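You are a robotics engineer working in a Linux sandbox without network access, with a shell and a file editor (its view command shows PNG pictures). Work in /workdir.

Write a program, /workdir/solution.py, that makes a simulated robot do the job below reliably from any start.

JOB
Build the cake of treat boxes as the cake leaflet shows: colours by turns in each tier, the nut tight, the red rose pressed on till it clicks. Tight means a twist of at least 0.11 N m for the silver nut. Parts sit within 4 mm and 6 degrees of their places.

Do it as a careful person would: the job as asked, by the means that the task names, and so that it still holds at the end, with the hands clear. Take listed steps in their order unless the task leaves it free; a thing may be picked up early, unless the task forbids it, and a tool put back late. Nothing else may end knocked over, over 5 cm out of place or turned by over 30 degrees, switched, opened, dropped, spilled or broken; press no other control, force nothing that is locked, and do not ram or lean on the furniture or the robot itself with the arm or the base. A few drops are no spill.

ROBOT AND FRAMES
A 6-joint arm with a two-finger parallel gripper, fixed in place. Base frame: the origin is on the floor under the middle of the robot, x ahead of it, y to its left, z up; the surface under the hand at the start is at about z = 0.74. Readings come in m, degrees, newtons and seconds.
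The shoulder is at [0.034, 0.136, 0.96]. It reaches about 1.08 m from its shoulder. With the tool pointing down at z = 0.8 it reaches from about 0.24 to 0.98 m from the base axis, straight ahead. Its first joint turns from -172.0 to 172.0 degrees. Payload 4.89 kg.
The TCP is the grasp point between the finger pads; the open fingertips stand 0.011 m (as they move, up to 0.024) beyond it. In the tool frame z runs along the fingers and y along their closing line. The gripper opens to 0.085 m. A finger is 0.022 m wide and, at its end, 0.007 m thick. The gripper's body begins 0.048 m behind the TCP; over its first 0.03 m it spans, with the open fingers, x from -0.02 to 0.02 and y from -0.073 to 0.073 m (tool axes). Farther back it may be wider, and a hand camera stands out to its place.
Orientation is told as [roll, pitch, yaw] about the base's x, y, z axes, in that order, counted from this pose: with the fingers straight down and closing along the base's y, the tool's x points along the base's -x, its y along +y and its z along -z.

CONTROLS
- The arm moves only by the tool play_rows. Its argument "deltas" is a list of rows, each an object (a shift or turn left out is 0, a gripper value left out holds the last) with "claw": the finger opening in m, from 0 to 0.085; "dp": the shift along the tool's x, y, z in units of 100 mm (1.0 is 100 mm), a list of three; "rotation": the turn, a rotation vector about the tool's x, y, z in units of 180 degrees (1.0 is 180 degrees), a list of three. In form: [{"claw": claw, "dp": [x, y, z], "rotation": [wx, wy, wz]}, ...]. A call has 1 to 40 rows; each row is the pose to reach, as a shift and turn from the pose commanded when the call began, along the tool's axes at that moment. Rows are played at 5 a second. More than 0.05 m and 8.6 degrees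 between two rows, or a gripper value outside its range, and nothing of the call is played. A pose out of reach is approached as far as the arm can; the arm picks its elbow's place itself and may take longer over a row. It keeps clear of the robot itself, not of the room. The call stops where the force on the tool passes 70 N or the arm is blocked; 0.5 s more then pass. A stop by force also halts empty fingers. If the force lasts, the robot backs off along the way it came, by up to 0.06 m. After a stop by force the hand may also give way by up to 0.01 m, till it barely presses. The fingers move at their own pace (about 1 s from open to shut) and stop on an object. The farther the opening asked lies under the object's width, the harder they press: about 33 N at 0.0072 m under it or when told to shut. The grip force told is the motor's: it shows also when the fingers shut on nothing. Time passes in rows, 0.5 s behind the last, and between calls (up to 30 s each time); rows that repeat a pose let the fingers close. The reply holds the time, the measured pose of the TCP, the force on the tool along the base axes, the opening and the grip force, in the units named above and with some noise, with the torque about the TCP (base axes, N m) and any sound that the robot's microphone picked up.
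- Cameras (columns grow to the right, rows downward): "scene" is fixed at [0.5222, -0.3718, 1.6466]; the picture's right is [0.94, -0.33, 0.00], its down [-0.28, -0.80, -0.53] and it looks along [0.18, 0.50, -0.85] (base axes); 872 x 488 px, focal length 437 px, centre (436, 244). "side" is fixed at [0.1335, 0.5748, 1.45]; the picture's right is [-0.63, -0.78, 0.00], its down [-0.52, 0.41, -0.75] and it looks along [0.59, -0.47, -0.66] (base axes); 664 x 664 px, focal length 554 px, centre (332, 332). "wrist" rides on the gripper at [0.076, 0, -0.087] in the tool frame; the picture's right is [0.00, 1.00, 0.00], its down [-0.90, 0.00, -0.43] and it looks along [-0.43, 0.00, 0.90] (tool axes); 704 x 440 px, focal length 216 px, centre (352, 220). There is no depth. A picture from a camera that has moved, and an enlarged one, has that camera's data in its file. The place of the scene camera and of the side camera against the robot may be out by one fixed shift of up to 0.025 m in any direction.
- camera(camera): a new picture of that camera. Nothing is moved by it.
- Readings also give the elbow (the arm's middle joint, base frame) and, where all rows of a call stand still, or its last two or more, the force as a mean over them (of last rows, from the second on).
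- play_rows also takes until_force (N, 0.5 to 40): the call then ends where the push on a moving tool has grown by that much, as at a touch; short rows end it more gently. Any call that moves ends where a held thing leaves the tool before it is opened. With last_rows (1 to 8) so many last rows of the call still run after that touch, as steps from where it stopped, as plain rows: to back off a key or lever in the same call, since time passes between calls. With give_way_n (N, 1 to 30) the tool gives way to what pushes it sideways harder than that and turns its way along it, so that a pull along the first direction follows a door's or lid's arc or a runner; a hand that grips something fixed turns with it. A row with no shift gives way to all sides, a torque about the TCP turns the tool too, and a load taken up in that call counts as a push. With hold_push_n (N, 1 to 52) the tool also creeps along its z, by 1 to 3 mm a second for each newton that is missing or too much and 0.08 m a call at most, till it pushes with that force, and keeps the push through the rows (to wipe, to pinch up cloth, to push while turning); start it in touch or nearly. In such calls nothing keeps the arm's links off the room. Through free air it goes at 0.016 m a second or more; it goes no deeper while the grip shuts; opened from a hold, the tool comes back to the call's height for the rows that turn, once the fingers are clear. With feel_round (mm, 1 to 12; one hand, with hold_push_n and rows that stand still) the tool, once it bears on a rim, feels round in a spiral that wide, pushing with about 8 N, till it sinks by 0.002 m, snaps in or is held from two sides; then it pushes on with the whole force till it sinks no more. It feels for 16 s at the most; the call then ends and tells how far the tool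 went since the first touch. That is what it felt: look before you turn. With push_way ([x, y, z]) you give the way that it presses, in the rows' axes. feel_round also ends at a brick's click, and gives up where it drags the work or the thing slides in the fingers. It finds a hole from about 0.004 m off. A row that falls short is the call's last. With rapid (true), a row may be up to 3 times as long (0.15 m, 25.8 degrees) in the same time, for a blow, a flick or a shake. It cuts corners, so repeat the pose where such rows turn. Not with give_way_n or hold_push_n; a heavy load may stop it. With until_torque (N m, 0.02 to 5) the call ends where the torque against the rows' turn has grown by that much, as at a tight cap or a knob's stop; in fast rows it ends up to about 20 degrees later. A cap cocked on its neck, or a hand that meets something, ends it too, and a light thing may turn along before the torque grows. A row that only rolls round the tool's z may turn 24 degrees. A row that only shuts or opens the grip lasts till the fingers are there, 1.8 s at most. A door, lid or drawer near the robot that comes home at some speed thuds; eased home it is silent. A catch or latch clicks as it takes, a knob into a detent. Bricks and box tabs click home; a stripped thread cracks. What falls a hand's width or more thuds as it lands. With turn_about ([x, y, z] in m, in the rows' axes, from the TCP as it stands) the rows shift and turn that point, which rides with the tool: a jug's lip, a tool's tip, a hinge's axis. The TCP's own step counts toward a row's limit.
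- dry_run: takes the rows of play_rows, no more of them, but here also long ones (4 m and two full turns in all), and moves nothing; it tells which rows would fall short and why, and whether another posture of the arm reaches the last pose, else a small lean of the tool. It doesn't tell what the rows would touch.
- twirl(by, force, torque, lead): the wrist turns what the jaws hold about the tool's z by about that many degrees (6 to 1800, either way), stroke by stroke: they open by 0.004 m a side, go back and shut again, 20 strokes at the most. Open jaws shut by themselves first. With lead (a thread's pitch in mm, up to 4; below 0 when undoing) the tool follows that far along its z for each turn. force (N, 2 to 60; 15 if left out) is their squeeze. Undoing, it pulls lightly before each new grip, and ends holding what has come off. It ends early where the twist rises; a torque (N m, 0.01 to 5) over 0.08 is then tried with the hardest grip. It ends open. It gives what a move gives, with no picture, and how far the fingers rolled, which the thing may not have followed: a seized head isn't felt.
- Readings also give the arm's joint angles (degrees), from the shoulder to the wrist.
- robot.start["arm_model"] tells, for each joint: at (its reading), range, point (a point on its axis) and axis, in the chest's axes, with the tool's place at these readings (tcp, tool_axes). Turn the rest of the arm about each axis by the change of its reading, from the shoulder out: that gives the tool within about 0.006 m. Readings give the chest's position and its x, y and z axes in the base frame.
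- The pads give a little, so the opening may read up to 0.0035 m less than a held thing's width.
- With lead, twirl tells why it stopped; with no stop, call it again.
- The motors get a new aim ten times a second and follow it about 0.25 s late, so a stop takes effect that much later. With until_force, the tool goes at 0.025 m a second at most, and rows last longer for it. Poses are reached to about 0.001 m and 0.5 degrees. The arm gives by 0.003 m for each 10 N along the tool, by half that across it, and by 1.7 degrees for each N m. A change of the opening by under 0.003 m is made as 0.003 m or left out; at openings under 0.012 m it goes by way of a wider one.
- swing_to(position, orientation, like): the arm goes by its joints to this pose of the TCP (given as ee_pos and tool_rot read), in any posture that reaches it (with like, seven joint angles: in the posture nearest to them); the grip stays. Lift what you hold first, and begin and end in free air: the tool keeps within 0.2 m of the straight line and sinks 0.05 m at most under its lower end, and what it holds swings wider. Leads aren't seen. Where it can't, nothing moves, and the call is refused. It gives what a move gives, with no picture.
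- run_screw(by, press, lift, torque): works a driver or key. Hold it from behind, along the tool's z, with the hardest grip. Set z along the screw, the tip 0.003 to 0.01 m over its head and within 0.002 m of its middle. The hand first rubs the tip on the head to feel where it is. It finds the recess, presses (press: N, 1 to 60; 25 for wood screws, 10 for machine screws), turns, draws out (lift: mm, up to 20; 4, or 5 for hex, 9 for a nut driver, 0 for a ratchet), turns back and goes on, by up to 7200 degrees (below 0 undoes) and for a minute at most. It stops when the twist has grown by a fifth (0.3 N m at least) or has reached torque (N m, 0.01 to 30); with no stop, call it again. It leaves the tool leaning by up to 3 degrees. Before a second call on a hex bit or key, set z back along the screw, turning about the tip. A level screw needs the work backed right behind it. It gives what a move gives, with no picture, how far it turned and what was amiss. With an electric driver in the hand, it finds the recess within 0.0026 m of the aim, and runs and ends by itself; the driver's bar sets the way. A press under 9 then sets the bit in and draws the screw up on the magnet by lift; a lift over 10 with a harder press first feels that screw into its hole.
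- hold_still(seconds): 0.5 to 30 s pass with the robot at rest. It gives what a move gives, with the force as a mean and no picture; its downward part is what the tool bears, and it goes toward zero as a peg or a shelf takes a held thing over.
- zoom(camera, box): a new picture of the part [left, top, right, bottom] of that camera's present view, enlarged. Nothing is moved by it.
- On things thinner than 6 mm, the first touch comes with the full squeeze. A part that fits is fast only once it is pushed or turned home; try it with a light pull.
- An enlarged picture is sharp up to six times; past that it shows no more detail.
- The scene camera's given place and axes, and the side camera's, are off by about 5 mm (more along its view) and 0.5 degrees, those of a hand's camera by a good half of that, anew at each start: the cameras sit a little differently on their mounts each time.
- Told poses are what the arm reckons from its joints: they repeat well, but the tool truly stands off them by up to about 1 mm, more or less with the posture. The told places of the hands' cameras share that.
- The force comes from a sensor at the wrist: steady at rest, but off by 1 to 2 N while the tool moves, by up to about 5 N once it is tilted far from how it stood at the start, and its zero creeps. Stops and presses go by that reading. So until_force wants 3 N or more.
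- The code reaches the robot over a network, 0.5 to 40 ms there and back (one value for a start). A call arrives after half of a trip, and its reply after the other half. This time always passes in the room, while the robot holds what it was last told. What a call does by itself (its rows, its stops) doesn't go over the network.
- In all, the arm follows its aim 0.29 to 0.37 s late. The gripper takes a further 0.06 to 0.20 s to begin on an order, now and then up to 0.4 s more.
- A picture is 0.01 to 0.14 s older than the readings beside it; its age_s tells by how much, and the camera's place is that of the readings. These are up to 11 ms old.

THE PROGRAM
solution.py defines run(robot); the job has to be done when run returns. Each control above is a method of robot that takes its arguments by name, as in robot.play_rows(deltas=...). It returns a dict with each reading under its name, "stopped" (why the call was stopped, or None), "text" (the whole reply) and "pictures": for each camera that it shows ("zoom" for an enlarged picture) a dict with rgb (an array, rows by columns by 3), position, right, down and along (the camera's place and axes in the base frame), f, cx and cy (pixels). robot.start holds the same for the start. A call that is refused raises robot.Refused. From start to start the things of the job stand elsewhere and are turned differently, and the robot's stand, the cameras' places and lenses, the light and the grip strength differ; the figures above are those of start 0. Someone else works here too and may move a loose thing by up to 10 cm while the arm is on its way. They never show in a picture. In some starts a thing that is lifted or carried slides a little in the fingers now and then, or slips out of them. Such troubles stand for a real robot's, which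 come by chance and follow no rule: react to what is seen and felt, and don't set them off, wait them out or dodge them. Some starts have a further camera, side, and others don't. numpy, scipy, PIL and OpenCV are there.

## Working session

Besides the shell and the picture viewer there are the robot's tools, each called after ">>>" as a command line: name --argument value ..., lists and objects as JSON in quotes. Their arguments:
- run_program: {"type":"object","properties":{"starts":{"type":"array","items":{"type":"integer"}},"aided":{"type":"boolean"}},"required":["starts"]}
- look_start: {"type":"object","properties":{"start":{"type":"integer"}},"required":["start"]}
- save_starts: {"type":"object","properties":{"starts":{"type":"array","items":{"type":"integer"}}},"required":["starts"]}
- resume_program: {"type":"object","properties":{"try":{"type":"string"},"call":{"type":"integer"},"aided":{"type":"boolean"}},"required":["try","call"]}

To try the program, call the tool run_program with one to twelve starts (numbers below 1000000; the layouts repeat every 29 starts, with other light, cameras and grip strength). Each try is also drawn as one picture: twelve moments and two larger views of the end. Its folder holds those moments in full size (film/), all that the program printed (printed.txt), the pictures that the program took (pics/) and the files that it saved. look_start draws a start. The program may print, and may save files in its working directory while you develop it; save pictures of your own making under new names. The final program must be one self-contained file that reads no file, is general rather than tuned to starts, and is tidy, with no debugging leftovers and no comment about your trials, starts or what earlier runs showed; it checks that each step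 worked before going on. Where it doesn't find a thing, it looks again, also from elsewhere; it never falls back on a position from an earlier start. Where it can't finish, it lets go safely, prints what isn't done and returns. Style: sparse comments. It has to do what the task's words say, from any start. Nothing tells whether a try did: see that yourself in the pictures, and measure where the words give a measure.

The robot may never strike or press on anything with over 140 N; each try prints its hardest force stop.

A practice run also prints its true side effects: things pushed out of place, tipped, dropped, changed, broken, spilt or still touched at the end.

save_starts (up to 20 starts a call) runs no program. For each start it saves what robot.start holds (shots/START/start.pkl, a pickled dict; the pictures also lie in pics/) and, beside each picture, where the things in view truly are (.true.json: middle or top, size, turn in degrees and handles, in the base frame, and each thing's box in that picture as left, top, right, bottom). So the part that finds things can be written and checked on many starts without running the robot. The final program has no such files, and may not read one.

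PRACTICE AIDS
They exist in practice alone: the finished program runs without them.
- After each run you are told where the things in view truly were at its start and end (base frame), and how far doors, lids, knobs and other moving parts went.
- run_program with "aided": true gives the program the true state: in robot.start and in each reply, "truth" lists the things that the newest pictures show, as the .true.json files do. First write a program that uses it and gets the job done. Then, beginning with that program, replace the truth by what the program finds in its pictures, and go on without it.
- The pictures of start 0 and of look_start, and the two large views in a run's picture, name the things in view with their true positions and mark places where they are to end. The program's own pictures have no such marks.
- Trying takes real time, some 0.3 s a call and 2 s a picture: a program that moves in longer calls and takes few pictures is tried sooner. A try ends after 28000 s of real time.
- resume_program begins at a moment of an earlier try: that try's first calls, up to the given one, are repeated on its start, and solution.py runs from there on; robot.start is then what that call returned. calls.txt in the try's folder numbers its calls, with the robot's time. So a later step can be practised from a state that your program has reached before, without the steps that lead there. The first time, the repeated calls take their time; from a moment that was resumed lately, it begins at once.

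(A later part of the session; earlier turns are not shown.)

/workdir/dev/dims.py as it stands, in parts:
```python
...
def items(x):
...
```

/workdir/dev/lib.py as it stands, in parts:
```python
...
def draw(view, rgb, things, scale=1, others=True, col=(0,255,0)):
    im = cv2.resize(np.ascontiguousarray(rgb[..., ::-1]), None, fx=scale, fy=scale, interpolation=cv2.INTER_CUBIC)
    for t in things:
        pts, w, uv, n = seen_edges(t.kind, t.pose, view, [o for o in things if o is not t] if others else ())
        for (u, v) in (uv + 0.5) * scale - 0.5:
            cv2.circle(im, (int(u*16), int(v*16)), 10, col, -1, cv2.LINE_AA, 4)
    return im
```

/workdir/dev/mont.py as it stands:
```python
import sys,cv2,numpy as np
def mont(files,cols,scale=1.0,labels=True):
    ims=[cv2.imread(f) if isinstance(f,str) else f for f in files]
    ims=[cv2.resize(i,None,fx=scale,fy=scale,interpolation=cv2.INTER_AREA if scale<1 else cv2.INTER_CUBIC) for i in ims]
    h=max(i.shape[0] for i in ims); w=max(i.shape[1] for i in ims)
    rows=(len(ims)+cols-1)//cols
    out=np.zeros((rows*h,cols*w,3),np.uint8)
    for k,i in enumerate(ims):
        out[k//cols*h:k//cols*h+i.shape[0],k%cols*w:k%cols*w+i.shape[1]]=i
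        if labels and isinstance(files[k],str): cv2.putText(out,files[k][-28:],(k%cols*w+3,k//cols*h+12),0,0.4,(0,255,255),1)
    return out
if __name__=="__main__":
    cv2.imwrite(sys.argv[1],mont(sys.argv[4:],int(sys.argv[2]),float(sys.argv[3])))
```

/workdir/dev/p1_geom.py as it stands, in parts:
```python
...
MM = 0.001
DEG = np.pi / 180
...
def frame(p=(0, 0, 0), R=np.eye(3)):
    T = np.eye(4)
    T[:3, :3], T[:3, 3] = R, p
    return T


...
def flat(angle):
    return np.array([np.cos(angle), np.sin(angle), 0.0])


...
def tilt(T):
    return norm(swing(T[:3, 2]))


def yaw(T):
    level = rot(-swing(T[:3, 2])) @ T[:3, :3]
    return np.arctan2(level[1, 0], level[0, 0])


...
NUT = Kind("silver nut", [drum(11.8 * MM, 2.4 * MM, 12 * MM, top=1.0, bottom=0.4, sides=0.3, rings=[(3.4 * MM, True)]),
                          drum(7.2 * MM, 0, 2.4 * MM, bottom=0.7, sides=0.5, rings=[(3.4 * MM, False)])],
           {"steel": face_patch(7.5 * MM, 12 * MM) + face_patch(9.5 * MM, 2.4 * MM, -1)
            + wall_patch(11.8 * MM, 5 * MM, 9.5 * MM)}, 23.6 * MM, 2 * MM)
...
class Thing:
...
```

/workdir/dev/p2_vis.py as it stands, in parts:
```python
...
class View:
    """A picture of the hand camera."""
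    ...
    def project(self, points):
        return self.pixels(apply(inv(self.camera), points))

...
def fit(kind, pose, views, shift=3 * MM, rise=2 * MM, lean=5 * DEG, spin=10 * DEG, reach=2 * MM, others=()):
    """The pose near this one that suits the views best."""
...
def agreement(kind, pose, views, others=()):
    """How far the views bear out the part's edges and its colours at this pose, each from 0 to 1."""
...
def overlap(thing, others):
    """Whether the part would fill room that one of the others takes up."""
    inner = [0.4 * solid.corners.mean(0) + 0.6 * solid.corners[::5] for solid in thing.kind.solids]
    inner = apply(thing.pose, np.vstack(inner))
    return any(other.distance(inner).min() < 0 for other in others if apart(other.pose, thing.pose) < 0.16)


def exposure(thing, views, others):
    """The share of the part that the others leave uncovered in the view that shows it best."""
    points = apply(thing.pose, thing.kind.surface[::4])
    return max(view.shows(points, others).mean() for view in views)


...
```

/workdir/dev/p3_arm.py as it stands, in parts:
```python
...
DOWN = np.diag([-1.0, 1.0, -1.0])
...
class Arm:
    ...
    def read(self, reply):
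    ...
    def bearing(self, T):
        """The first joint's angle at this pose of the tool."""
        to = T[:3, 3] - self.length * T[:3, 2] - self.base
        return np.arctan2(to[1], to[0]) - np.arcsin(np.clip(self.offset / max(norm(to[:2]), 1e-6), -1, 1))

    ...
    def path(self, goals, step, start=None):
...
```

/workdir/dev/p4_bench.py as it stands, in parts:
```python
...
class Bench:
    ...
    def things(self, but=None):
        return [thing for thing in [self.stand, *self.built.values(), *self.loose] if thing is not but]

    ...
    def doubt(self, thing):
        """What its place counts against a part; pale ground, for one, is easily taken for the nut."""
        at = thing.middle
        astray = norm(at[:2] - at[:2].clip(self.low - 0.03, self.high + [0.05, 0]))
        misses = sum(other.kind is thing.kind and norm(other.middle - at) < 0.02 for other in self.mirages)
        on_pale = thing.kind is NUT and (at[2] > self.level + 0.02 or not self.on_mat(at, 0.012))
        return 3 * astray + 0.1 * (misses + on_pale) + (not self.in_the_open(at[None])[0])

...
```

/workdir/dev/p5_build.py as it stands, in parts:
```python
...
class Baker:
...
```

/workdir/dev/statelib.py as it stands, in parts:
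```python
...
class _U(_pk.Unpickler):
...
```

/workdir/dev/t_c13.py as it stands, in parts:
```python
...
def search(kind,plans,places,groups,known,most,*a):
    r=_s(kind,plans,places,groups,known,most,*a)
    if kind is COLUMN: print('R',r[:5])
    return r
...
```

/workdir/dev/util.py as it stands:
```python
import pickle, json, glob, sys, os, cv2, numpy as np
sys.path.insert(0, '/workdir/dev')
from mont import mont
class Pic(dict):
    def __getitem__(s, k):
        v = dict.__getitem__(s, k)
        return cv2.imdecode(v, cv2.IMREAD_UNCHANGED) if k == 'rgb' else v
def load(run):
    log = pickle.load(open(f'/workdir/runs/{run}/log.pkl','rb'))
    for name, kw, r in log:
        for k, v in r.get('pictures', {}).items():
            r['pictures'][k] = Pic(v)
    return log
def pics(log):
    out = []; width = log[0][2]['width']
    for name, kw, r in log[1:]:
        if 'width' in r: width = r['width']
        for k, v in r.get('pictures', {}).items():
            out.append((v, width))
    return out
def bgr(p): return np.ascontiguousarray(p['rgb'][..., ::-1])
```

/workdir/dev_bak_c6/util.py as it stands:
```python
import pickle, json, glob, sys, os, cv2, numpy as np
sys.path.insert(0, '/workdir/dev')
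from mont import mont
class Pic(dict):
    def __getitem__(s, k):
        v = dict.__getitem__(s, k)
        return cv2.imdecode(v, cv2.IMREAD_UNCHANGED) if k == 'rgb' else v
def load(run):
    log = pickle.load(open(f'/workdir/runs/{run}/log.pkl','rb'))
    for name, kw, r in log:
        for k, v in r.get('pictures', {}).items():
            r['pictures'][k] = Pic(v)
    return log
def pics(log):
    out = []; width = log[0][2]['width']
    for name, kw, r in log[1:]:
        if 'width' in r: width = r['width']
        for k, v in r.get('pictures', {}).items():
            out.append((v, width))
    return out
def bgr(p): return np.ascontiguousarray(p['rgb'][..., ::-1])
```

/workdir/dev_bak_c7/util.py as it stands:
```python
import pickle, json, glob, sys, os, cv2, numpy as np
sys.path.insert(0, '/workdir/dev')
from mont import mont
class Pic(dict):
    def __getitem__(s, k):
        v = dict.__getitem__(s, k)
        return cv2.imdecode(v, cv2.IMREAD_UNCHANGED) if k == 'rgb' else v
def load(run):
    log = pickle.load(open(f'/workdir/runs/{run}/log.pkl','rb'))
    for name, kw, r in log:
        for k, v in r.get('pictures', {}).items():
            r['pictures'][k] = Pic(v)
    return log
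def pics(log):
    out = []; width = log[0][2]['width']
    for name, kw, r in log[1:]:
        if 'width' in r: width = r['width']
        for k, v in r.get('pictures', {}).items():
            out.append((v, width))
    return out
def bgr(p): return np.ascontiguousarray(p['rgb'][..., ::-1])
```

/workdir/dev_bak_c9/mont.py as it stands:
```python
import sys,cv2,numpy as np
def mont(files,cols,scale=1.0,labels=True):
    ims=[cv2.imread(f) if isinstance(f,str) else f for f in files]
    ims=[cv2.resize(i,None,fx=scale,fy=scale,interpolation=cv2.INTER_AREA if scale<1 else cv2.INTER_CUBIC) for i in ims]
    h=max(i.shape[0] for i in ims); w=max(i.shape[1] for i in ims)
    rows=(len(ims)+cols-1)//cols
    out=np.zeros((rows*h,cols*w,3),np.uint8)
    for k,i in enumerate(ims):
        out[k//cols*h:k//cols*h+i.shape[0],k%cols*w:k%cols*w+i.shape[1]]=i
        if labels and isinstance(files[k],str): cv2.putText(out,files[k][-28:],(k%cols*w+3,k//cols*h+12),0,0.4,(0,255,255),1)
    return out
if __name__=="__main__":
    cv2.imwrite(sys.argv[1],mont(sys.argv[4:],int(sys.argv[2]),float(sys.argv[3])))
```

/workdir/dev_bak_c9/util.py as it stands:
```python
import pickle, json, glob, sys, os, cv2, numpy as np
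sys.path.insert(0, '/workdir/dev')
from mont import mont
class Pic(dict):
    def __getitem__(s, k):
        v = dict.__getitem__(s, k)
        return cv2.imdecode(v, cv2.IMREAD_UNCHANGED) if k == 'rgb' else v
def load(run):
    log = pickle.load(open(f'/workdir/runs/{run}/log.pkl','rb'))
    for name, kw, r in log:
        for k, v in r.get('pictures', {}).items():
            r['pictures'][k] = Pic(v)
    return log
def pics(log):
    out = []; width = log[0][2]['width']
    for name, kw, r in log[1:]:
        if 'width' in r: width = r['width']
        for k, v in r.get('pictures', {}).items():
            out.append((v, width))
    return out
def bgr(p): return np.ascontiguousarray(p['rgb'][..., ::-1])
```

```bash
cd /workdir && cat dev/p3_arm.py; sed -n 95,272p dev/p1_geom.py
```

```text
# ---------------------------------------------------------------- moving

DOWN = np.diag([-1.0, 1.0, -1.0])


def hand(heading=0.0, lean=0.0):
    """The tool's axes with the camera looking toward heading and the fingers leaning that way."""
    return rot(heading * Z) @ rot(-lean * Y) @ DOWN


def heading_of(T):
    return yaw(frame(R=T[:3, :3] @ DOWN))


class Trouble(Exception):
    """A step did not go as planned."""


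class Arm:
    def __init__(self, robot):
        self.robot, self.lens = robot, Lens()
        self.biases = [np.zeros(6)]  # the hand camera's account of the tool's pose less the readings'
        self.read(robot.start)
        model = robot.start["arm_model"]
        joints = np.array(model["point"]) + robot.start["chest position"]
        across = np.array(model["axis"][1])
        links = np.diff(joints[[1, 3, 4]], axis=0)
        self.base = np.r_[joints[0, :2], joints[1, 2]]
        self.span = norm(links - np.outer(links @ across, across), axis=1).sum()
        self.offset = (joints[5] - self.base) @ across
        self.wrist = norm(np.cross(joints[6] - joints[5], self.pose[:3, 2]))
        self.length = (self.pose[:3, 3] - joints[5]) @ self.pose[:3, 2]

    def read(self, reply):
        turned = Rotation.from_euler("xyz", reply["tool_rot"], degrees=True)
        self.told = frame(reply["ee_pos"], turned.as_matrix() @ DOWN)
        bias = np.median(self.biases[-15:], 0)
        self.pose = frame(self.told[:3, 3] + bias[:3], rot(bias[3:]) @ self.told[:3, :3])
        self.opening = reply["width"]
        self.twist = reply["moment"][2]
        self.heard = str(reply.get("heard", ""))
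        return reply.get("stopped")

    def bearing(self, T):
        """The first joint's angle at this pose of the tool."""
        to = T[:3, 3] - self.length * T[:3, 2] - self.base
        return np.arctan2(to[1], to[0]) - np.arcsin(np.clip(self.offset / max(norm(to[:2]), 1e-6), -1, 1))

    def reaches(self, T, spare=0.012, roll=158 * DEG):
        """Whether the arm gets there elbow up, within the wrist's range and with the wrist well above the table."""
        across = flat(self.bearing(T) + np.pi / 2)
        axis = np.cross(across, T[:3, 2])
        if norm(axis) < 0.35:
            return False
        axis /= norm(axis)
        joint = T[:3, 3] - self.length * T[:3, 2] + self.wrist * axis
        to = joint - self.base
        within = 0.22 < norm(to - (to @ across) * across) < self.span - spare
        return within and axis @ T[:3, 0] >= np.cos(roll) and joint[2] > 0.87

    def angles(self, T):
        """The tool's lean as a rotation vector, and its heading within the wrist's range."""
        bearing = self.bearing(T)
        return swing(-T[:3, 2]), bearing + wrap(heading_of(T) - bearing)

    def path(self, goals, step, start=None):
        poses = [self.pose if start is None else start]
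        for goal in goals:
            start = poses[-1]
            (lean0, heading0), (lean1, heading1) = self.angles(start), self.angles(goal)
            tipping, turning = norm(lean1 - lean0), abs(heading1 - heading0)
            turn = np.hypot(tipping, turning) + 0.5 * min(tipping, turning)
            count = int(np.ceil(max(norm(goal[:3, 3] - start[:3, 3]) / step, turn / (7.5 * DEG), 1)))
            for t in np.arange(1, count + 1) / count:
                R = rot(lean0 + t * (lean1 - lean0)) @ hand(heading0 + t * (heading1 - heading0))
                poses.append(frame(start[:3, 3] + t * (goal[:3, 3] - start[:3, 3]), R))
        return poses[1:]

    def play(self, poses, claw=None, **options):
        """Plays the poses in as many calls as they need; tells why the arm stopped, if it did."""
        while poses:
            rows = []
            for relative in inv(self.pose) @ np.array(poses[:40]):
                turn = rotvec(relative[:3, :3]) / np.pi
                if norm(turn) > 0.94:
                    break
                rows.append({"dp": (relative[:3, 3] * 10).tolist(), "rotation": turn.tolist()})
            if claw is not None:
                rows[0]["claw"] = float(claw)
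            stopped = self.read(self.robot.play_rows(deltas=rows, **options))
            if stopped:
                return stopped
            poses, claw = poses[len(rows):], None

    def go(self, *goals, claw=None, step=0.04):
        """Moves through free air by way of the goals."""
        stopped = self.play(self.path(goals + goals[-1:], step), claw)
        if stopped:
            raise Trouble(f"the arm was stopped: {stopped}")

    def feel(self, *goals, step=4 * MM, force=4):
        """Moves slowly by way of the goals; tells whether it got there without touching anything."""
        unsteady = 4 * (1 + self.pose[2, 2])  # the force reading wavers more when the tool leans
        return not self.play(self.path(goals, step), until_force=round(float(force + unsteady), 1))

    def grip(self, opening):
        self.read(self.robot.play_rows(deltas=[{"claw": float(opening)}]))

    def look(self, points=None, margin=6 * MM):
        """A picture of the hand camera, enlarged to frame these points if there are any."""
        if points is None:
            picture = self.robot.camera(camera="wrist")["pictures"]["wrist"]
        else:
            whole = self.robot.start["pictures"]["wrist"]
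            extent = np.array(whole["rgb"].shape[1::-1], float)
            at = apply(inv(self.pose @ self.lens.error @ MOUNT), np.atleast_2d(points))
            scale = whole["f"] / np.maximum(at[:, 2:], 0.03)
            low = ((at[:, :2] - margin) * scale + extent / 2).min(0).clip(0, extent)
            high = ((at[:, :2] + margin) * scale + extent / 2).max(0).clip(0, extent)
            half = extent / 2 * np.clip(((high - low) / extent).max(), 1 / 6, 1)
            centre = np.clip((low + high) / 2, half, extent - half)
            box = [int(v) for v in np.r_[centre - half, centre + half]]
            picture = self.robot.zoom(camera="wrist", box=box)["pictures"]["zoom"]
        view = View(picture, self.opening, self.lens)
        self.biases.append(np.r_[view.tool[:3, 3] - self.told[:3, 3], rotvec(view.tool[:3, :3] @ self.told[:3, :3].T)])
        self.pose = view.tool
        return view

    def find_mount(self, views):
        """Tells the camera's place on the tool from the readings' bias, by the latest views from several sides."""
        biases, axes = np.array(self.biases[-len(views):]), np.array([view.tool[:3, :3] for view in views])
        shift = np.linalg.lstsq(np.vstack([np.c_[R, X, Y] for R in axes]), biases[:, :3].ravel(), rcond=None)[0][:3]
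        note("mount", shift / MM)
        biases[:, :3] -= axes @ shift
        self.biases, self.pose = list(biases), self.pose @ frame(-shift)
        self.lens.mount = frame(shift) @ self.lens.mount
        for view in views:
            view.tool = view.tool @ frame(-shift)

    def vantage(self, point, distance, heading, lean, ahead):
        """A pose whose camera sees the point from this distance, that angle ahead of the tool's axis."""
        outward = flat(self.bearing(frame(point, DOWN)) + np.pi / 2)
        for extra, turn in itertools.product(np.arange(0, 50, 5) * DEG, (0, 25 * DEG, -25 * DEG)):
            R = rot(-extra * outward) @ hand(heading + turn, lean)
            T = frame(point - R @ (MOUNT[:3, 3] + distance * np.array([-np.sin(ahead), 0, np.cos(ahead)])), R)
            if self.reaches(T, 0.02):
                return T
        raise Trouble("a place to look from is out of reach")
            rows += [[*at, low, *along[k], k, count, creases, bottom],
                     [*at, high, *along[k], k, count + 1, creases, top]]
        for k, z in itertools.product(range(count), np.arange(low + step / 2, high, step)):
            rows.append([*outline[k], z, *Z, k, (k - 1) % count, along[k] @ along[k - 1] < 0.9, sides])
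        for radius, upper in rings:
            for a in np.linspace(0, 2 * np.pi, int(np.clip(radius / MM * 1.5, 24, 120)), endpoint=False):
                rows.append([*(radius * flat(a) + Z * (high if upper else low)), *flat(a + np.pi / 2),
                             count + upper, count + upper, 1, 1.0])
        self.samples = np.array([row for row in rows if row[9] > 0], float).reshape(-1, 10)

    def edges(self, eye):
        s = self.samples
        height = self.normals @ eye - self.offsets
        a, b = height[s[:, 6].astype(int)], height[s[:, 7].astype(int)]
        return s[np.where(s[:, 8] > 0, np.maximum(a, b) > 0.07 * norm(eye), a * b < 0)]

    def hides(self, points, eye):
        start = points @ self.normals.T - self.offsets + 0.5 * MM
        rate = (eye - points) @ self.normals.T
        cross = -start / np.where(np.abs(rate) < 1e-12, 1e-12, rate)
        return np.where(rate < 0, cross, 0).max(1).clip(0) < np.where(rate >= 0, cross, 1).min(1).clip(None, 1)

    def distance(self, points):
        gap = (points @ self.normals.T - self.offsets).max(1)
        if self.hollow:
            radius, floor = self.hollow
            gap = np.maximum(gap, np.minimum(radius - norm(points[:, :2], axis=1), points[:, 2] - floor))
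        return gap


def drum(radius, low, high, **drawn):
    angles = np.linspace(0, 2 * np.pi, 96 if radius > 0.03 else 40, endpoint=False)
    return Prism(radius * 1.0005 * np.c_[np.cos(angles), np.sin(angles)], low, high, **drawn)


def block(x, y, z):
    return Prism(np.array([[x[0], y[0]], [x[1], y[0]], [x[1], y[1]], [x[0], y[1]]]), *z)


class Kind:
    """A kind of part. Its origin is on its underside, below the place where it is gripped."""

    def __init__(self, name, solids, patches, width=0.0, grip=0.0, ledge=0.0, trim=(), count=1, orbit=None):
        self.name, self.solids, self.trim, self.count = name, solids, list(trim), count
        self.width, self.grip = width, grip  # the width gripped and the fingertips' height
        self.ledge = ledge  # the fingers stay above this height
        self.orbit = orbit  # a box's origin is this far from the cake's axis; None for round parts
        self.patches = {colour: np.array(rows, float) for colour, rows in patches.items()}  # point, normal
        self.corners = np.vstack([solid.corners for solid in solids])
        self.surface = np.vstack([self.corners] + [solid.samples[:, :3] for solid in solids])[::2]
        self.height = self.corners[:, 2].max()
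        self.thickness = ledge or self.height
        self.middle = (self.corners.min(0) + self.corners.max(0)) / 2
        self.radius = norm(self.corners - self.middle, axis=1).max()
        self.over = frame(self.height * Z, rot(np.pi * X))  # turns the part upside down

    def edges(self, eye):
        """Points, tangents and weights of the edges seen from eye, in the part's frame."""
        found = []
        for piece in self.solids + self.trim:
            s = piece.edges(eye)
            for other in self.solids:
                if other is not piece and len(s):
                    s = s[~other.hides(s[:, :3], eye)]
            found.append(s)
        s = np.vstack(found)
        return s[:, :3], s[:, 3:6], s[:, 9]

    def hides(self, points, eye):
        return np.any([solid.hides(points, eye) for solid in self.solids], 0)

    def colours(self, pose, eye):
        """For each colour, the points that should show it to this eye when the part is at this pose."""
        eye, seen = apply(inv(pose), eye), {}
        for colour, rows in self.patches.items():
            facing = ((eye - rows[:, :3]) * rows[:, 3:]).sum(1) > 0.35 * norm(eye)
            mirrors_mat = (colour == "steel") & (rows[:, 3:] @ pose[2, :3] < 0.45)
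            points = rows[facing & ~mirrors_mat, :3]
            points = points[~self.hides(points, eye)]
            if len(points):
                seen[colour] = apply(pose, points)
        return seen

    def distance(self, points):
        return np.min([solid.distance(points) for solid in self.solids], 0)


def face_patch(radius, z, up=1, count=8):
    return [[*(radius * flat(a) + z * Z), *(up * Z)] for a in np.arange(count) * 2 * np.pi / count]


def wall_patch(radius, *heights):
    return [[*(radius * flat(a) + z * Z), *flat(a)] for a in np.arange(12) * np.pi / 6 for z in heights]


def wedge(name, colour, bloom, slices, outer, high, orbit, handle):
    half = np.pi / slices

    def outline(inset):
        gap, radius, tip = 0.45 * MM + inset, outer - inset, 9.75 * MM + inset
        reach = half - np.arcsin(gap / radius)
        nose = tip * np.tan(half) - gap / np.cos(half)
        arc = [radius * flat(a)[:2] for a in np.linspace(-reach, reach, 15)]
        return np.array([[tip, -nose], *arc, [tip, nose]]) - [orbit, 0]

    body = Prism(outline(0.35 * MM), 0, high - 0.2 * MM, bottom=0.4, sides=0.4)
    lid = Prism(outline(0), high - 5 * MM, high, top=1.0)
    ribbon = Prism(outline(0.1 * MM), 0.3 * high, 0.3 * high + 6 * MM, top=0.3, bottom=0.3)
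    ribbon.samples[:, 7] = ribbon.samples[:, 6]
    grid = np.array([[x, y, high - 2.5 * MM] for x in np.arange(-orbit, outer - orbit, outer / 14)
                     for y in np.arange(-5, 6) * outer / 14])
    grid = grid[(grid @ lid.normals[:-2].T - lid.offsets[:-2]).max(1) < -3 * MM]
    skin = [[x, y, high, *Z] for x, y, _ in grid if np.hypot(x, y) > handle + 3 * MM]
    skin += [[x, y, 0, *-Z] for x, y, _ in grid[::2]]
    for *at, _, face, _, _, _ in lid.samples[::4, [0, 1, 2, 6, 7, 8, 9]]:
        skin += [[*at, z * high, *lid.normals[int(face)]] for z in (0.15, 0.75)]
    marks = face_patch(0.4 * handle, high + 15 * MM, count=5) + wall_patch(handle, high + 7 * MM)
    return Kind(name, [body, lid, drum(handle, high, high + 15 * MM)], {colour: skin, bloom: marks},
                2 * handle, high + 2 * MM, high, [ribbon], slices // 2, orbit)


FLOOR, RIM, ROD_TOP, SMALL_FLOOR = 26 * MM, 32 * MM, 144 * MM, 3 * MM

STAND = Kind("large plate", [drum(88.05 * MM, 22.5 * MM, RIM, top=1.0, bottom=0.3, rings=[(83.95 * MM, True)],
                                  hollow=(83.95 * MM, FLOOR)),
                             drum(3 * MM, FLOOR, ROD_TOP, sides=2.0), drum(60 * MM, 0, 22.5 * MM)],
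             {"white": face_patch(70 * MM, RIM, count=16) + face_patch(40 * MM, RIM)})
OUTLINE = Kind("large plate", [drum(88.2 * MM, 22.5 * MM, RIM, top=1.0, bottom=1.0, creases=False)], {})
COLUMN = Kind("column", [drum(9 * MM, 0, 43 * MM, top=1.0, bottom=0.5, sides=0.7,
                              rings=[(3.5 * MM, True), (3.5 * MM, False)])],
              {"white": face_patch(6.2 * MM, 43 * MM) + face_patch(6.2 * MM, 0, -1)
               + wall_patch(9 * MM, 6 * MM, 16 * MM, 27 * MM, 37 * MM)}, 18 * MM, 27 * MM)
PLATE = Kind("small plate", [drum(56 * MM, 0, 9 * MM, top=1.0, bottom=0.3, rings=[(53.5 * MM, True)],
                                  hollow=(53.5 * MM, SMALL_FLOOR)),
                             drum(9 * MM, 9 * MM, 50 * MM, top=0.7, sides=0.3, rings=[(3.5 * MM, True)])],
             {"white": face_patch(42 * MM, 9 * MM, count=12) + face_patch(42 * MM, 0, -1, 12)
              + face_patch(6.2 * MM, 50 * MM)}, 18 * MM, 30 * MM, 9 * MM)
COLLAR = Kind("collar", [drum(7.2 * MM, 0, 2.4 * MM, bottom=1.0, sides=1.0)], {})
NUT = Kind("silver nut", [drum(11.8 * MM, 2.4 * MM, 12 * MM, top=1.0, bottom=0.4, sides=0.3, rings=[(3.4 * MM, True)]),
                          drum(7.2 * MM, 0, 2.4 * MM, bottom=0.7, sides=0.5, rings=[(3.4 * MM, False)])],
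           {"steel": face_patch(7.5 * MM, 12 * MM) + face_patch(9.5 * MM, 2.4 * MM, -1)
            + wall_patch(11.8 * MM, 5 * MM, 9.5 * MM)}, 23.6 * MM, 2 * MM)
NUT_FLIP = NUT.over @ frame(-COLLAR.height * Z)  # puts the collar on the other side
ROSE = Kind("red rose", [drum(14 * MM, 0, 11 * MM, top=1.0, bottom=1.0, sides=1.0),
                         drum(14.2 * MM, 11 * MM, 28 * MM, top=0.15, sides=0.15)],
            {"red": face_patch(5 * MM, 28 * MM) + face_patch(10 * MM, 28 * MM)
             + wall_patch(14.2 * MM, 15 * MM, 21 * MM),
             "leaf": wall_patch(14 * MM, 3 * MM, 6 * MM) + face_patch(9 * MM, 0, -1)}, 30.4 * MM, 3 * MM)
PINK = wedge("large pink box", "pink", "red", 8, 82.3 * MM, 40 * MM, 68 * MM, 9 * MM)
BLUE = wedge("large blue box", "blue", "ivory", 8, 82.3 * MM, 40 * MM, 68 * MM, 9 * MM)
GREEN = wedge("small green box", "green", "coral", 6, 51.8 * MM, 30 * MM, 39 * MM, 8 * MM)
CREAM = wedge("small cream box", "cream", "navy", 6, 51.8 * MM, 30 * MM, 39 * MM, 8 * MM)

# Ranges of log(red / green) and log(blue / green), counted from the mat's colour.
COLOURS = {"mat": (-0.08, 0.05, -0.05, 0.07), "green": (-0.08, 0.09, -0.07, 0.05), "blue": (0.05, 0.22, 0.25, 0.55),
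           "pink": (0.28, 0.75, 0.12, 0.28), "cream": (0.18, 0.33, -0.08, 0.06), "white": (0.1, 0.3, 0.02, 0.17),
           "ivory": (0.15, 0.45, -0.2, 0.17), "steel": (0.09, 0.4, -0.06, 0.18), "red": (0.8, 3.0, 0.0, 0.7),
           "coral": (0.5, 1.5, 0.05, 0.5), "navy": (-0.05, 0.45, 0.33, 1.5), "leaf": (-0.8, 0.0, -0.35, 0.02)}


class Thing:
    def __init__(self, kind, pose, score=1.0):
        self.kind, self.pose, self.score = kind, pose, score

    @property
    def middle(self):
        return apply(self.pose, self.kind.middle)

    @property
    def corners(self):
        return apply(self.pose, self.kind.corners)

    def distance(self, points):
        return self.kind.distance(apply(inv(self.pose), points))

    def hides(self, points, eye):
        back = inv(self.pose)
        return self.kind.hides(apply(back, points), apply(back, eye))
```

```bash
cd /workdir && cat > dev/t_logpics.py <<'E'
import sys,pickle,cv2,numpy as np
sys.path.insert(0,'/workdir/dev')
from util import mont
log=pickle.load(open(f'/workdir/runs/{sys.argv[1]}/log.pkl','rb')); ims=[]
for i in map(int,sys.argv[2].split(',')):
    im=cv2.imdecode(list(log[i][2]['pictures'].values())[0]['rgb'],1)[...,::-1].copy()
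    cv2.putText(im,str(i),(5,30),0,1,(0,255,255),2); ims.append(im)
cv2.imwrite('/workdir/pics/m.png',mont(ims,int(sys.argv[3]),float(sys.argv[4])))
E
python3 dev/t_logpics.py 054_start55 17,19,22,25,27,29 2 1
```

```text
(no output)
```

View /workdir/pics/m.png

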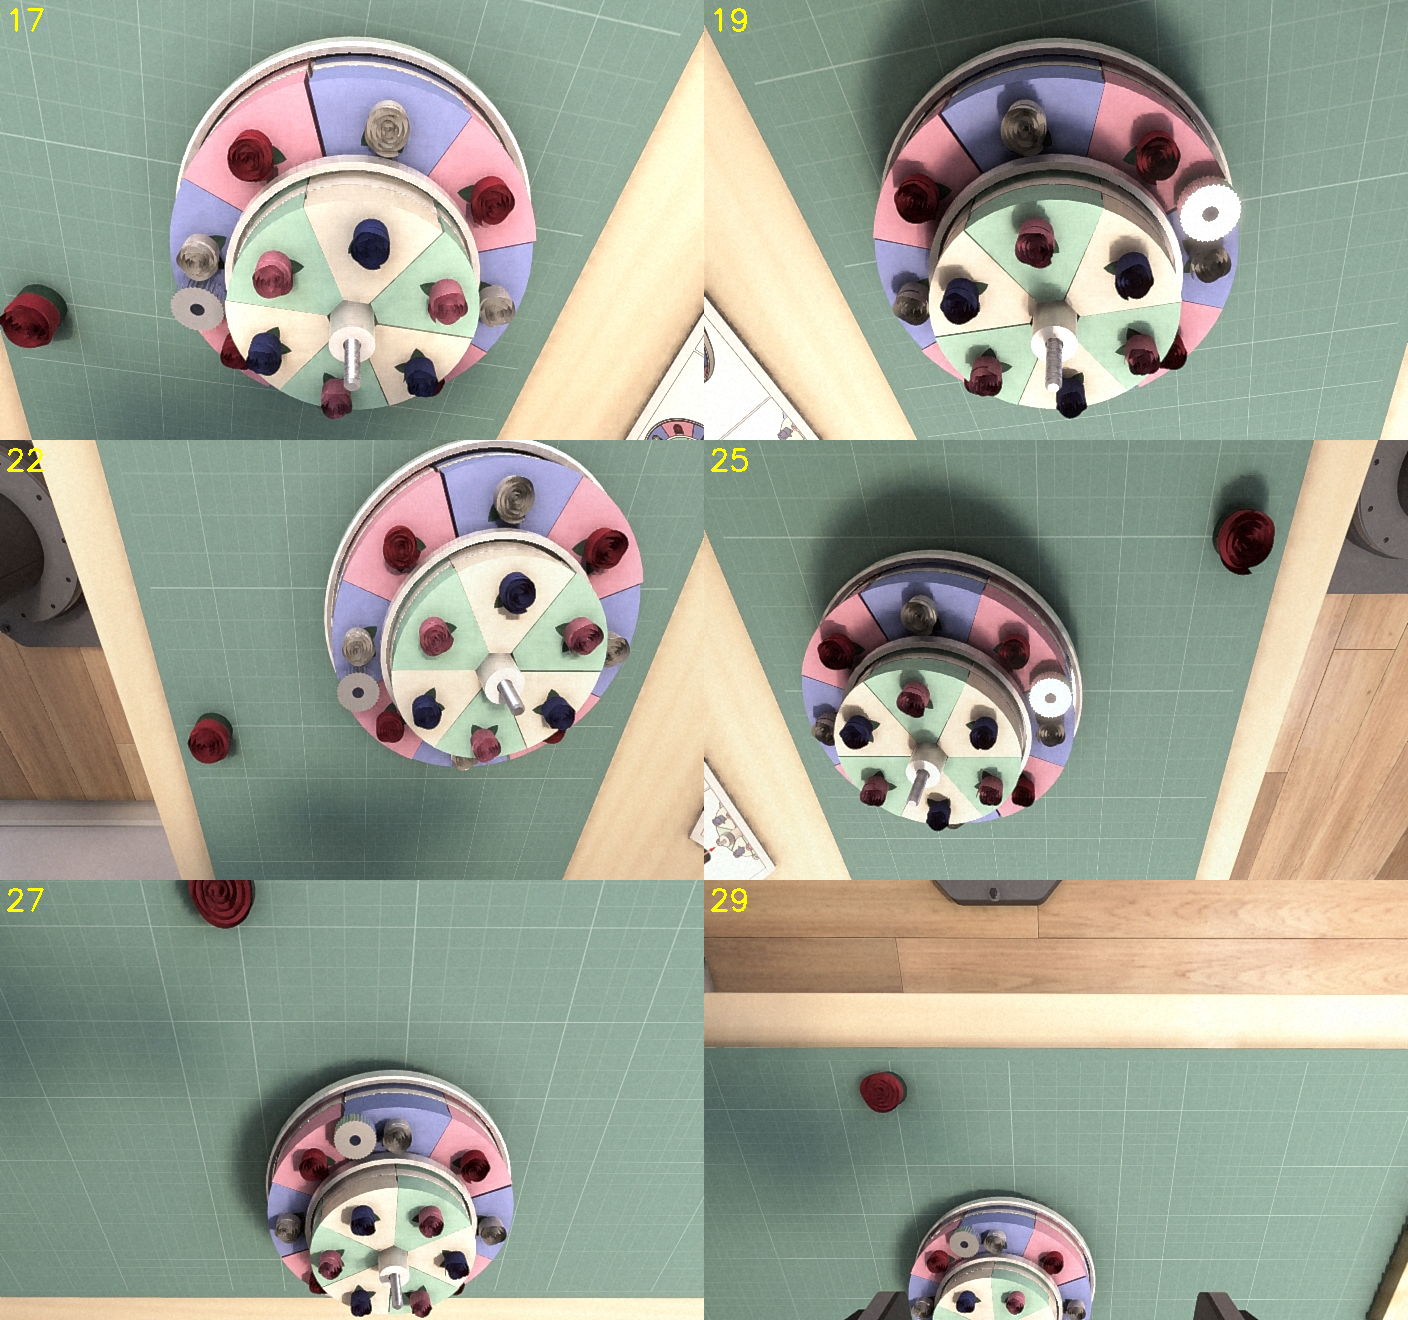

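```bash
cd /workdir && export OMP_NUM_THREADS=1 OPENBLAS_NUM_THREADS=1; cat dev/statelib.py; cat dev/lib.py | head -40; python3 - <<'E'
import pickle,numpy as np
log=pickle.load(open('runs/054_start55/log.pkl','rb'))
for i in (83,84,85,107,108):
    n,k,r=log[i]; print(i,n,{a:r.get(a) for a in ('ee_pos','tool_rot','joint angles','elbow','contact_force','stopped')})
print(log[0][2].keys())
E
python3 -c "
import pickle
s=pickle.load(open('/workdir/shots/55/start.pkl','rb'));print(s['arm_model'])"
```

```text
import pickle as _pk, io as _io
_KINDS = {k.name: k for k in PARTS + (STAND,)}
class _P(_pk.Pickler):
    def persistent_id(s, o):
        if isinstance(o, Kind) and _KINDS.get(o.name) is o: return ("k", o.name)
        if isinstance(o, Place): return ("p", o.kind.name, o.height, o.angle)
class _U(_pk.Unpickler):
    def persistent_load(s, i): return _KINDS[i[1]] if i[0] == "k" else Place(_KINDS[i[1]], *i[2:])
    def find_class(s, m, n): return globals()[n] if n in ("Thing", "Kind", "Prism", "Bench", "Lens") else super().find_class(m, n)
import sys; sys.path.insert(0,'/workdir/dev')
from util import *
for _f in ('p1_geom','p2_vis','p3_arm','p4_bench','p5_build'):
    exec(compile(open(f'/workdir/dev/{_f}.py').read(), _f, 'exec'))
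np.set_printoptions(precision=2, suppress=True, linewidth=200)
def draw(view, rgb, things, scale=1, others=True, col=(0,255,0)):
    im = cv2.resize(np.ascontiguousarray(rgb[..., ::-1]), None, fx=scale, fy=scale, interpolation=cv2.INTER_CUBIC)
    for t in things:
        pts, w, uv, n = seen_edges(t.kind, t.pose, view, [o for o in things if o is not t] if others else ())
        for (u, v) in (uv + 0.5) * scale - 0.5:
            cv2.circle(im, (int(u*16), int(v*16)), 10, col, -1, cv2.LINE_AA, 4)
    return im
83 zoom {'ee_pos': None, 'tool_rot': None, 'joint angles': None, 'elbow': None, 'contact_force': None, 'stopped': None}
84 play_rows {'ee_pos': [0.8875, 0.2497, 0.8294], 'tool_rot': [41.4, -11.4, -80.6], 'joint angles': [10.5, 53.7, 0.0, 80.2, 175.7, 99.2, 83.2], 'elbow': [0.3949, 0.0692, 1.2122], 'contact_force': [-1.1, 0.9, 1.2], 'stopped': 'stopped in row 19: the arm was blocked (forearm on something outside); the commanded pose is now the measured one'}
85 hold_still {'ee_pos': [0.8875, 0.2496, 0.8294], 'tool_rot': [41.4, -11.4, -80.6], 'joint angles': [10.5, 53.7, 0.0, 80.2, 175.7, 99.2, 83.2], 'elbow': [0.3949, 0.0692, 1.2122], 'contact_force': [-1.0, 0.8, 1.3], 'stopped': None}
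107 zoom {'ee_pos': None, 'tool_rot': None, 'joint angles': None, 'elbow': None, 'contact_force': None, 'stopped': None}
108 play_rows {'ee_pos': [0.8909, 0.2308, 0.8402], 'tool_rot': [0.0, -38.9, -2.2], 'joint angles': [8.5, 51.6, 0.0, 79.6, 169.6, 96.7, 8.4], 'elbow': [0.3881, 0.056, 1.2243], 'contact_force': [-1.2, 0.6, 0.7], 'stopped': 'stopped in row 10: the arm was blocked (forearm on something outside); the commanded pose is now the measured one'}
dict_keys(['stopped', 'text', 'clock', 'ee_pos', 'tool_rot', 'contact_force', 'moment', 'width', 'gripper_force', 'joint angles', 'elbow', 'chest position', 'chest axes', '2.54 times; it has an f, cx and cy of its own', 'pictures', 'arm_model'])Traceback (most recent call last):
  File "<string>", line 3, in <module>
    s=pickle.load(open('/workdir/shots/55/start.pkl','rb'));print(s['arm_model'])
                  ~~~~^^^^^^^^^^^^^^^^^^^^^^^^^^^^^^^^^^^^
FileNotFoundError: [Errno 2] No such file or directory: '/workdir/shots/55/start.pkl'
```

```bash
cd /workdir && export OMP_NUM_THREADS=1 OPENBLAS_NUM_THREADS=1; cat > dev/offstate.py <<'E'
exec(open('/workdir/dev/lib.py').read())
exec(open('/workdir/dev/statelib.py').read())
import pickle
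def note(*a): print(*a)
def snap(*a): pass
Thing.__repr__ = lambda t: "<%s %s yaw %.0f tilt %.0f s %.2f>" % (t.kind.name, (t.pose[:3, 3] / MM).round(1), yaw(t.pose) / DEG, tilt(t.pose) / DEG, t.score)
def setup(state, run):
    start, bench, d = _U(open(f"/workdir/states/{state}.pkl", "rb")).load()
    B = Baker.__new__(Baker); B.bench = bench; B.held = None; B.arm = Arm.__new__(Arm); B.arm.__dict__.update(d); B.arm.cake = bench.stand
    log = pickle.load(open(f'/workdir/runs/{run}/log.pkl', 'rb'))
    def V(i):
        w = [r['width'] for n, k, r in log[:i + 1] if 'width' in r][-1]
        p = dict(list(log[i][2]['pictures'].values())[0]); p['rgb'] = cv2.imdecode(p['rgb'], 1)
        v = View(p, w, B.arm.lens); v.rgb = p['rgb']; return v
    return B, V, log
E
cat > /tmp/a.py <<'E'
exec(open('/workdir/dev/offstate.py').read())
B,V,log=setup('053_start55_nut','054_start55'); b=B.bench
b.loose=[t for t in b.loose if t.kind is not NUT]
vs=[V(i) for i in (22,25,27)]
known=b.things()
pose=frame([0.6282,0.063,0.8232])
for z in (0.816,0.820,0.824,0.828):
  p=frame([0.6282,0.063,z])
  for lean, rise, reach in ((0.01, 0.3, 1.5), (12, 5, 4), (12, 5, 2)):
    p=fit(NUT,p,vs,rise=rise*MM,lean=lean*DEG,reach=reach*MM,others=known)
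    t=Thing(NUT,p); print(z,t,np.array(agreement(NUT,p,vs,known)),[np.round(agreement(NUT,p,[v],known),2) for v in vs],exposure(t,vs,known),overlap(t,known),b.doubt(t))
ims=[]
for v in vs+[V(17),V(19)]:
    im=draw(v,v.rgb,[t],4); u=(v.project(t.middle)*4).astype(int); im=cv2.copyMakeBorder(im,200,200,200,200,0); ims.append(im[u[1]:u[1]+400,u[0]:u[0]+400])
cv2.imwrite('/workdir/pics/m.png',mont(ims,3,1))
E
python3 /tmp/a.py
```

```text
0.816 <silver nut [628.1  62.9 816.1] yaw -2 tilt 0 s 1.00> [0.23 0.97] [array([0.23, 1.02]), array([0.27, 1.02]), array([0.2 , 0.86])] 0.9605263157894737 False 0.1
0.816 <silver nut [628.6  61.1 819.9] yaw -4 tilt 4 s 1.00> [0.45 1.02] [array([0.82, 1.02]), array([0.25, 1.02]), array([0.29, 1.02])] 1.0 False 0.1
0.816 <silver nut [628.2  61.1 820.1] yaw -5 tilt 2 s 1.00> [0.47 1.02] [array([0.86, 1.02]), array([0.29, 1.02]), array([0.27, 1.02])] 1.0 False 0.1
0.82 <silver nut [628.2  60.6 820.1] yaw 0 tilt 0 s 1.00> [0.46 1.02] [array([0.85, 1.02]), array([0.28, 1.02]), array([0.26, 1.02])] 1.0 False 0.1
0.82 <silver nut [628.3  57.9 814.4] yaw 1 tilt 1 s 1.00> [0.92 1.02] [array([0.91, 1.02]), array([0.91, 1.02]), array([0.94, 1.02])] 0.9736842105263158 False 0.1
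0.82 <silver nut [628.3  57.9 814.4] yaw 1 tilt 1 s 1.00> [0.92 1.02] [array([0.91, 1.02]), array([0.91, 1.02]), array([0.94, 1.02])] 0.9736842105263158 False 0.1
0.824 <silver nut [628.2  62.2 823.7] yaw -1 tilt 0 s 1.00> [0.41 0.94] [array([0.68, 1.02]), array([0.27, 1.02]), array([0.27, 0.77])] 0.9736842105263158 False 0.1
0.824 <silver nut [628.2  62.9 823.1] yaw 0 tilt 4 s 1.00> [0.46 0.94] [array([0.8 , 1.02]), array([0.26, 1.02]), array([0.31, 0.77])] 0.9736842105263158 False 0.1
0.824 <silver nut [628.2  62.9 823.2] yaw 0 tilt 4 s 1.00> [0.46 0.94] [array([0.82, 1.02]), array([0.26, 1.02]), array([0.31, 0.77])] 0.9736842105263158 False 0.1
0.828 <silver nut [628.2  64.4 828. ] yaw 3 tilt 0 s 1.00> [0.35 0.87] [array([0.43, 1.02]), array([0.32, 0.87]), array([0.31, 0.71])] 1.0 False 0.1
0.828 <silver nut [628.1  66.2 828.4] yaw 3 tilt 7 s 1.00> [0.43 0.84] [array([0.68, 1.02]), array([0.33, 0.83]), array([0.29, 0.67])] 1.0 False 0.1
0.828 <silver nut [628.   66.5 828.7] yaw 2 tilt 8 s 1.00> [0.43 0.87] [array([0.68, 1.02]), array([0.32, 0.81]), array([0.3 , 0.78])] 1.0 False 0.1
```

View /workdir/pics/m.png

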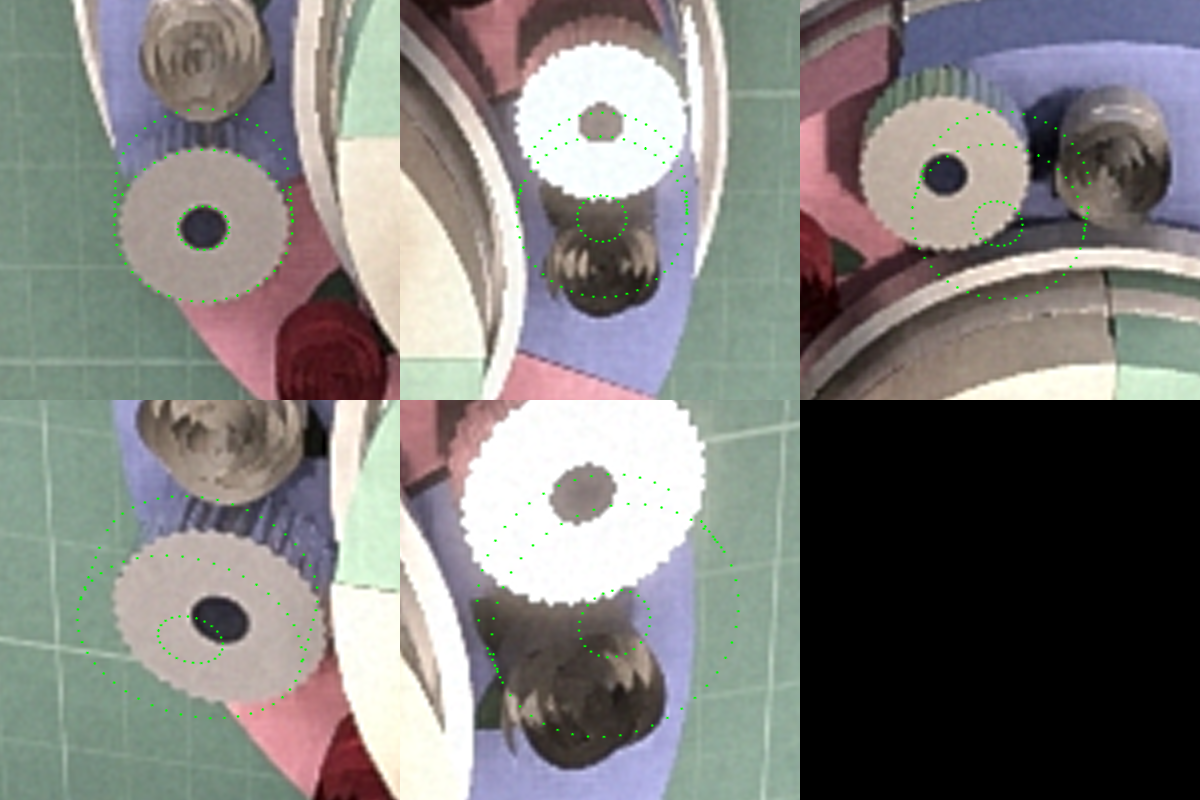

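```bash
cd /workdir && export OMP_NUM_THREADS=1 OPENBLAS_NUM_THREADS=1; cat > /tmp/a.py <<'E'
exec(open('/workdir/dev/offstate.py').read())
import glob,re
B,V,log=setup('053_start55_nut','054_start55'); arm=B.arm
print({k:v for k,v in arm.__dict__.items() if k in('base','span','offset','wrist','length')})
print(log[0][2]['arm_model'])
def joint(T):
    across = flat(arm.bearing(T) + np.pi / 2); axis = np.cross(across, T[:3, 2]); axis /= norm(axis)
    return T[:3, 3] - arm.length * T[:3, 2] + arm.wrist * axis
def told(r): return frame(r["ee_pos"], Rotation.from_euler("xyz", r["tool_rot"], degrees=True).as_matrix() @ DOWN)
for i in (84,108): print(joint(told(log[i][2])).round(3), log[i][2]['elbow'], B.bench.stand.pose[:3,3])
for d in sorted(glob.glob('/workdir/runs/0[45]*')):
    try: lg=pickle.load(open(d+'/log.pkl','rb')); txt=open(d+'/out.txt').read()
    except Exception: continue
    m=re.search(r'survey \[([^\]]*)\]',txt)
    if not m: continue
    st=np.array([float(v) for v in m.group(1).split()])/1000
    J=np.array([joint(told(r)) for n,k,r in lg if 'ee_pos' in r and r['ee_pos']])
    near=norm(J[:,:2]-st[:2],axis=1)<0.25
    print(d.split('/')[-1], 'min z near %.3f all %.3f'%(J[near,2].min(),J[:,2].min()),end=' | ')
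E
python3 /tmp/a.py
```

```text
{'base': array([0.06, 0.  , 0.96]), 'span': np.float64(0.8169858582061734), 'offset': np.float64(0.13401638999999996), 'wrist': np.float64(0.10007996802557444), 'length': np.float64(0.24180000000000001)}
{'at': [-39.09, -4.83, 0.0, 106.65, 101.84, 90.04, -39.16], 'range': [[-170.0, 170.0], [-95.0, 112.0], [0.0, 0.0], [2.0, 164.0], [-66.0, 273.0], [-170.0, 170.0], [-175.0, 175.0]], 'point': [[0.06, 0.0, 0.0], [0.147, 0.1071, 0.0], [0.147, 0.1071, 0.0], [0.0367, 0.028, 0.4235], [0.3345, -0.2139, 0.3432], [0.4145, -0.1153, 0.3432], [0.4921, -0.1785, 0.2432]], 'axis': [[0.0, 0.0, 1.0], [0.6305, 0.7762, 0.0], [0.0, 0.0, 0.0], [0.6305, 0.7762, 0.0], [-0.6305, -0.7762, 0.0], [-0.7762, 0.6305, -0.0003], [-0.0002, -0.0008, -1.0]], 'slides': [False, False, False, False, False, False, False], 'tcp': [0.4921, -0.1786, 0.1012], 'tool_axes': [[-1.0, -0.0012, 0.0002], [-0.0012, 1.0, -0.0008], [-0.0002, -0.0008, -1.0]]}
[0.65 0.24 0.94] [0.3949, 0.0692, 1.2122] [0.7  0.08 0.75]
[0.66 0.23 0.97] [0.3881, 0.056, 1.2243] [0.7  0.08 0.75]
041_start124 min z near 1.004 all 0.977 | 041_start125 min z near 1.001 all 0.955 | 041_start137 min z near 1.001 all 0.980 | 041_start143 min z near 0.939 all 0.939 | 041_start152 min z near 1.001 all 0.971 | 041_start163 min z near 1.002 all 0.976 | 041_start185 min z near 1.004 all 0.977 | 041_start190 min z near 1.001 all 1.001 | 041_start191 min z near 0.999 all 0.976 | 041_start193 min z near 1.001 all 0.974 | 042_start120 min z near 1.002 all 0.975 | 042_start123 min z near 1.003 all 0.970 | 042_start135 min z near 0.999 all 0.976 | 042_start137 min z near 1.001 all 0.981 | 042_start141 min z near 1.001 all 0.977 | 042_start144 min z near 1.003 all 0.975 | 042_start150 min z near 1.001 all 0.974 | 042_start177 min z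 near 1.002 all 1.002 | 042_start178 min z near 1.001 all 0.975 | 042_start192 min z near 1.003 all 0.976 | 045_start137 min z near 1.002 all 0.981 | 045_start178 min z near 1.000 all 0.974 | 045_start193 min z near 1.001 all 0.976 | 045_start26 min z near 1.003 all 1.003 | 045_start50 min z near 1.002 all 1.002 | 045_start51 min z near 1.004 all 0.976 | 045_start52 min z near 1.003 all 0.976 | 045_start53 min z near 1.002 all 0.988 | 045_start78 min z near 0.937 all 0.937 | 045_start89 min z near 1.000 all 0.979 | 047_start54 min z near 1.003 all 0.977 | 047_start79 min z near 1.000 all 1.000 | 049_start21 min z near 0.992 all 0.916 | 049_start3 min z near 0.979 all 0.921 | 050_start3 min z near 0.980 all 0.912 | 050_start8 min z near 0.967 all 0.908 | 051_start14 min z near 1.010 all 0.874 | 051_start8 min z near 0.953 all 0.953 | 052_start14 min z near 0.991 all 0.875 | 052_start8 min z near 0.970 all 0.874 | 053_start13 min z near 1.001 all 0.873 | 053_start21 min z near 1.002 all 1.002 | 053_start55 min z near 1.000 all 1.000 | 053_start79 min z near 1.002 all 1.002 | 
```

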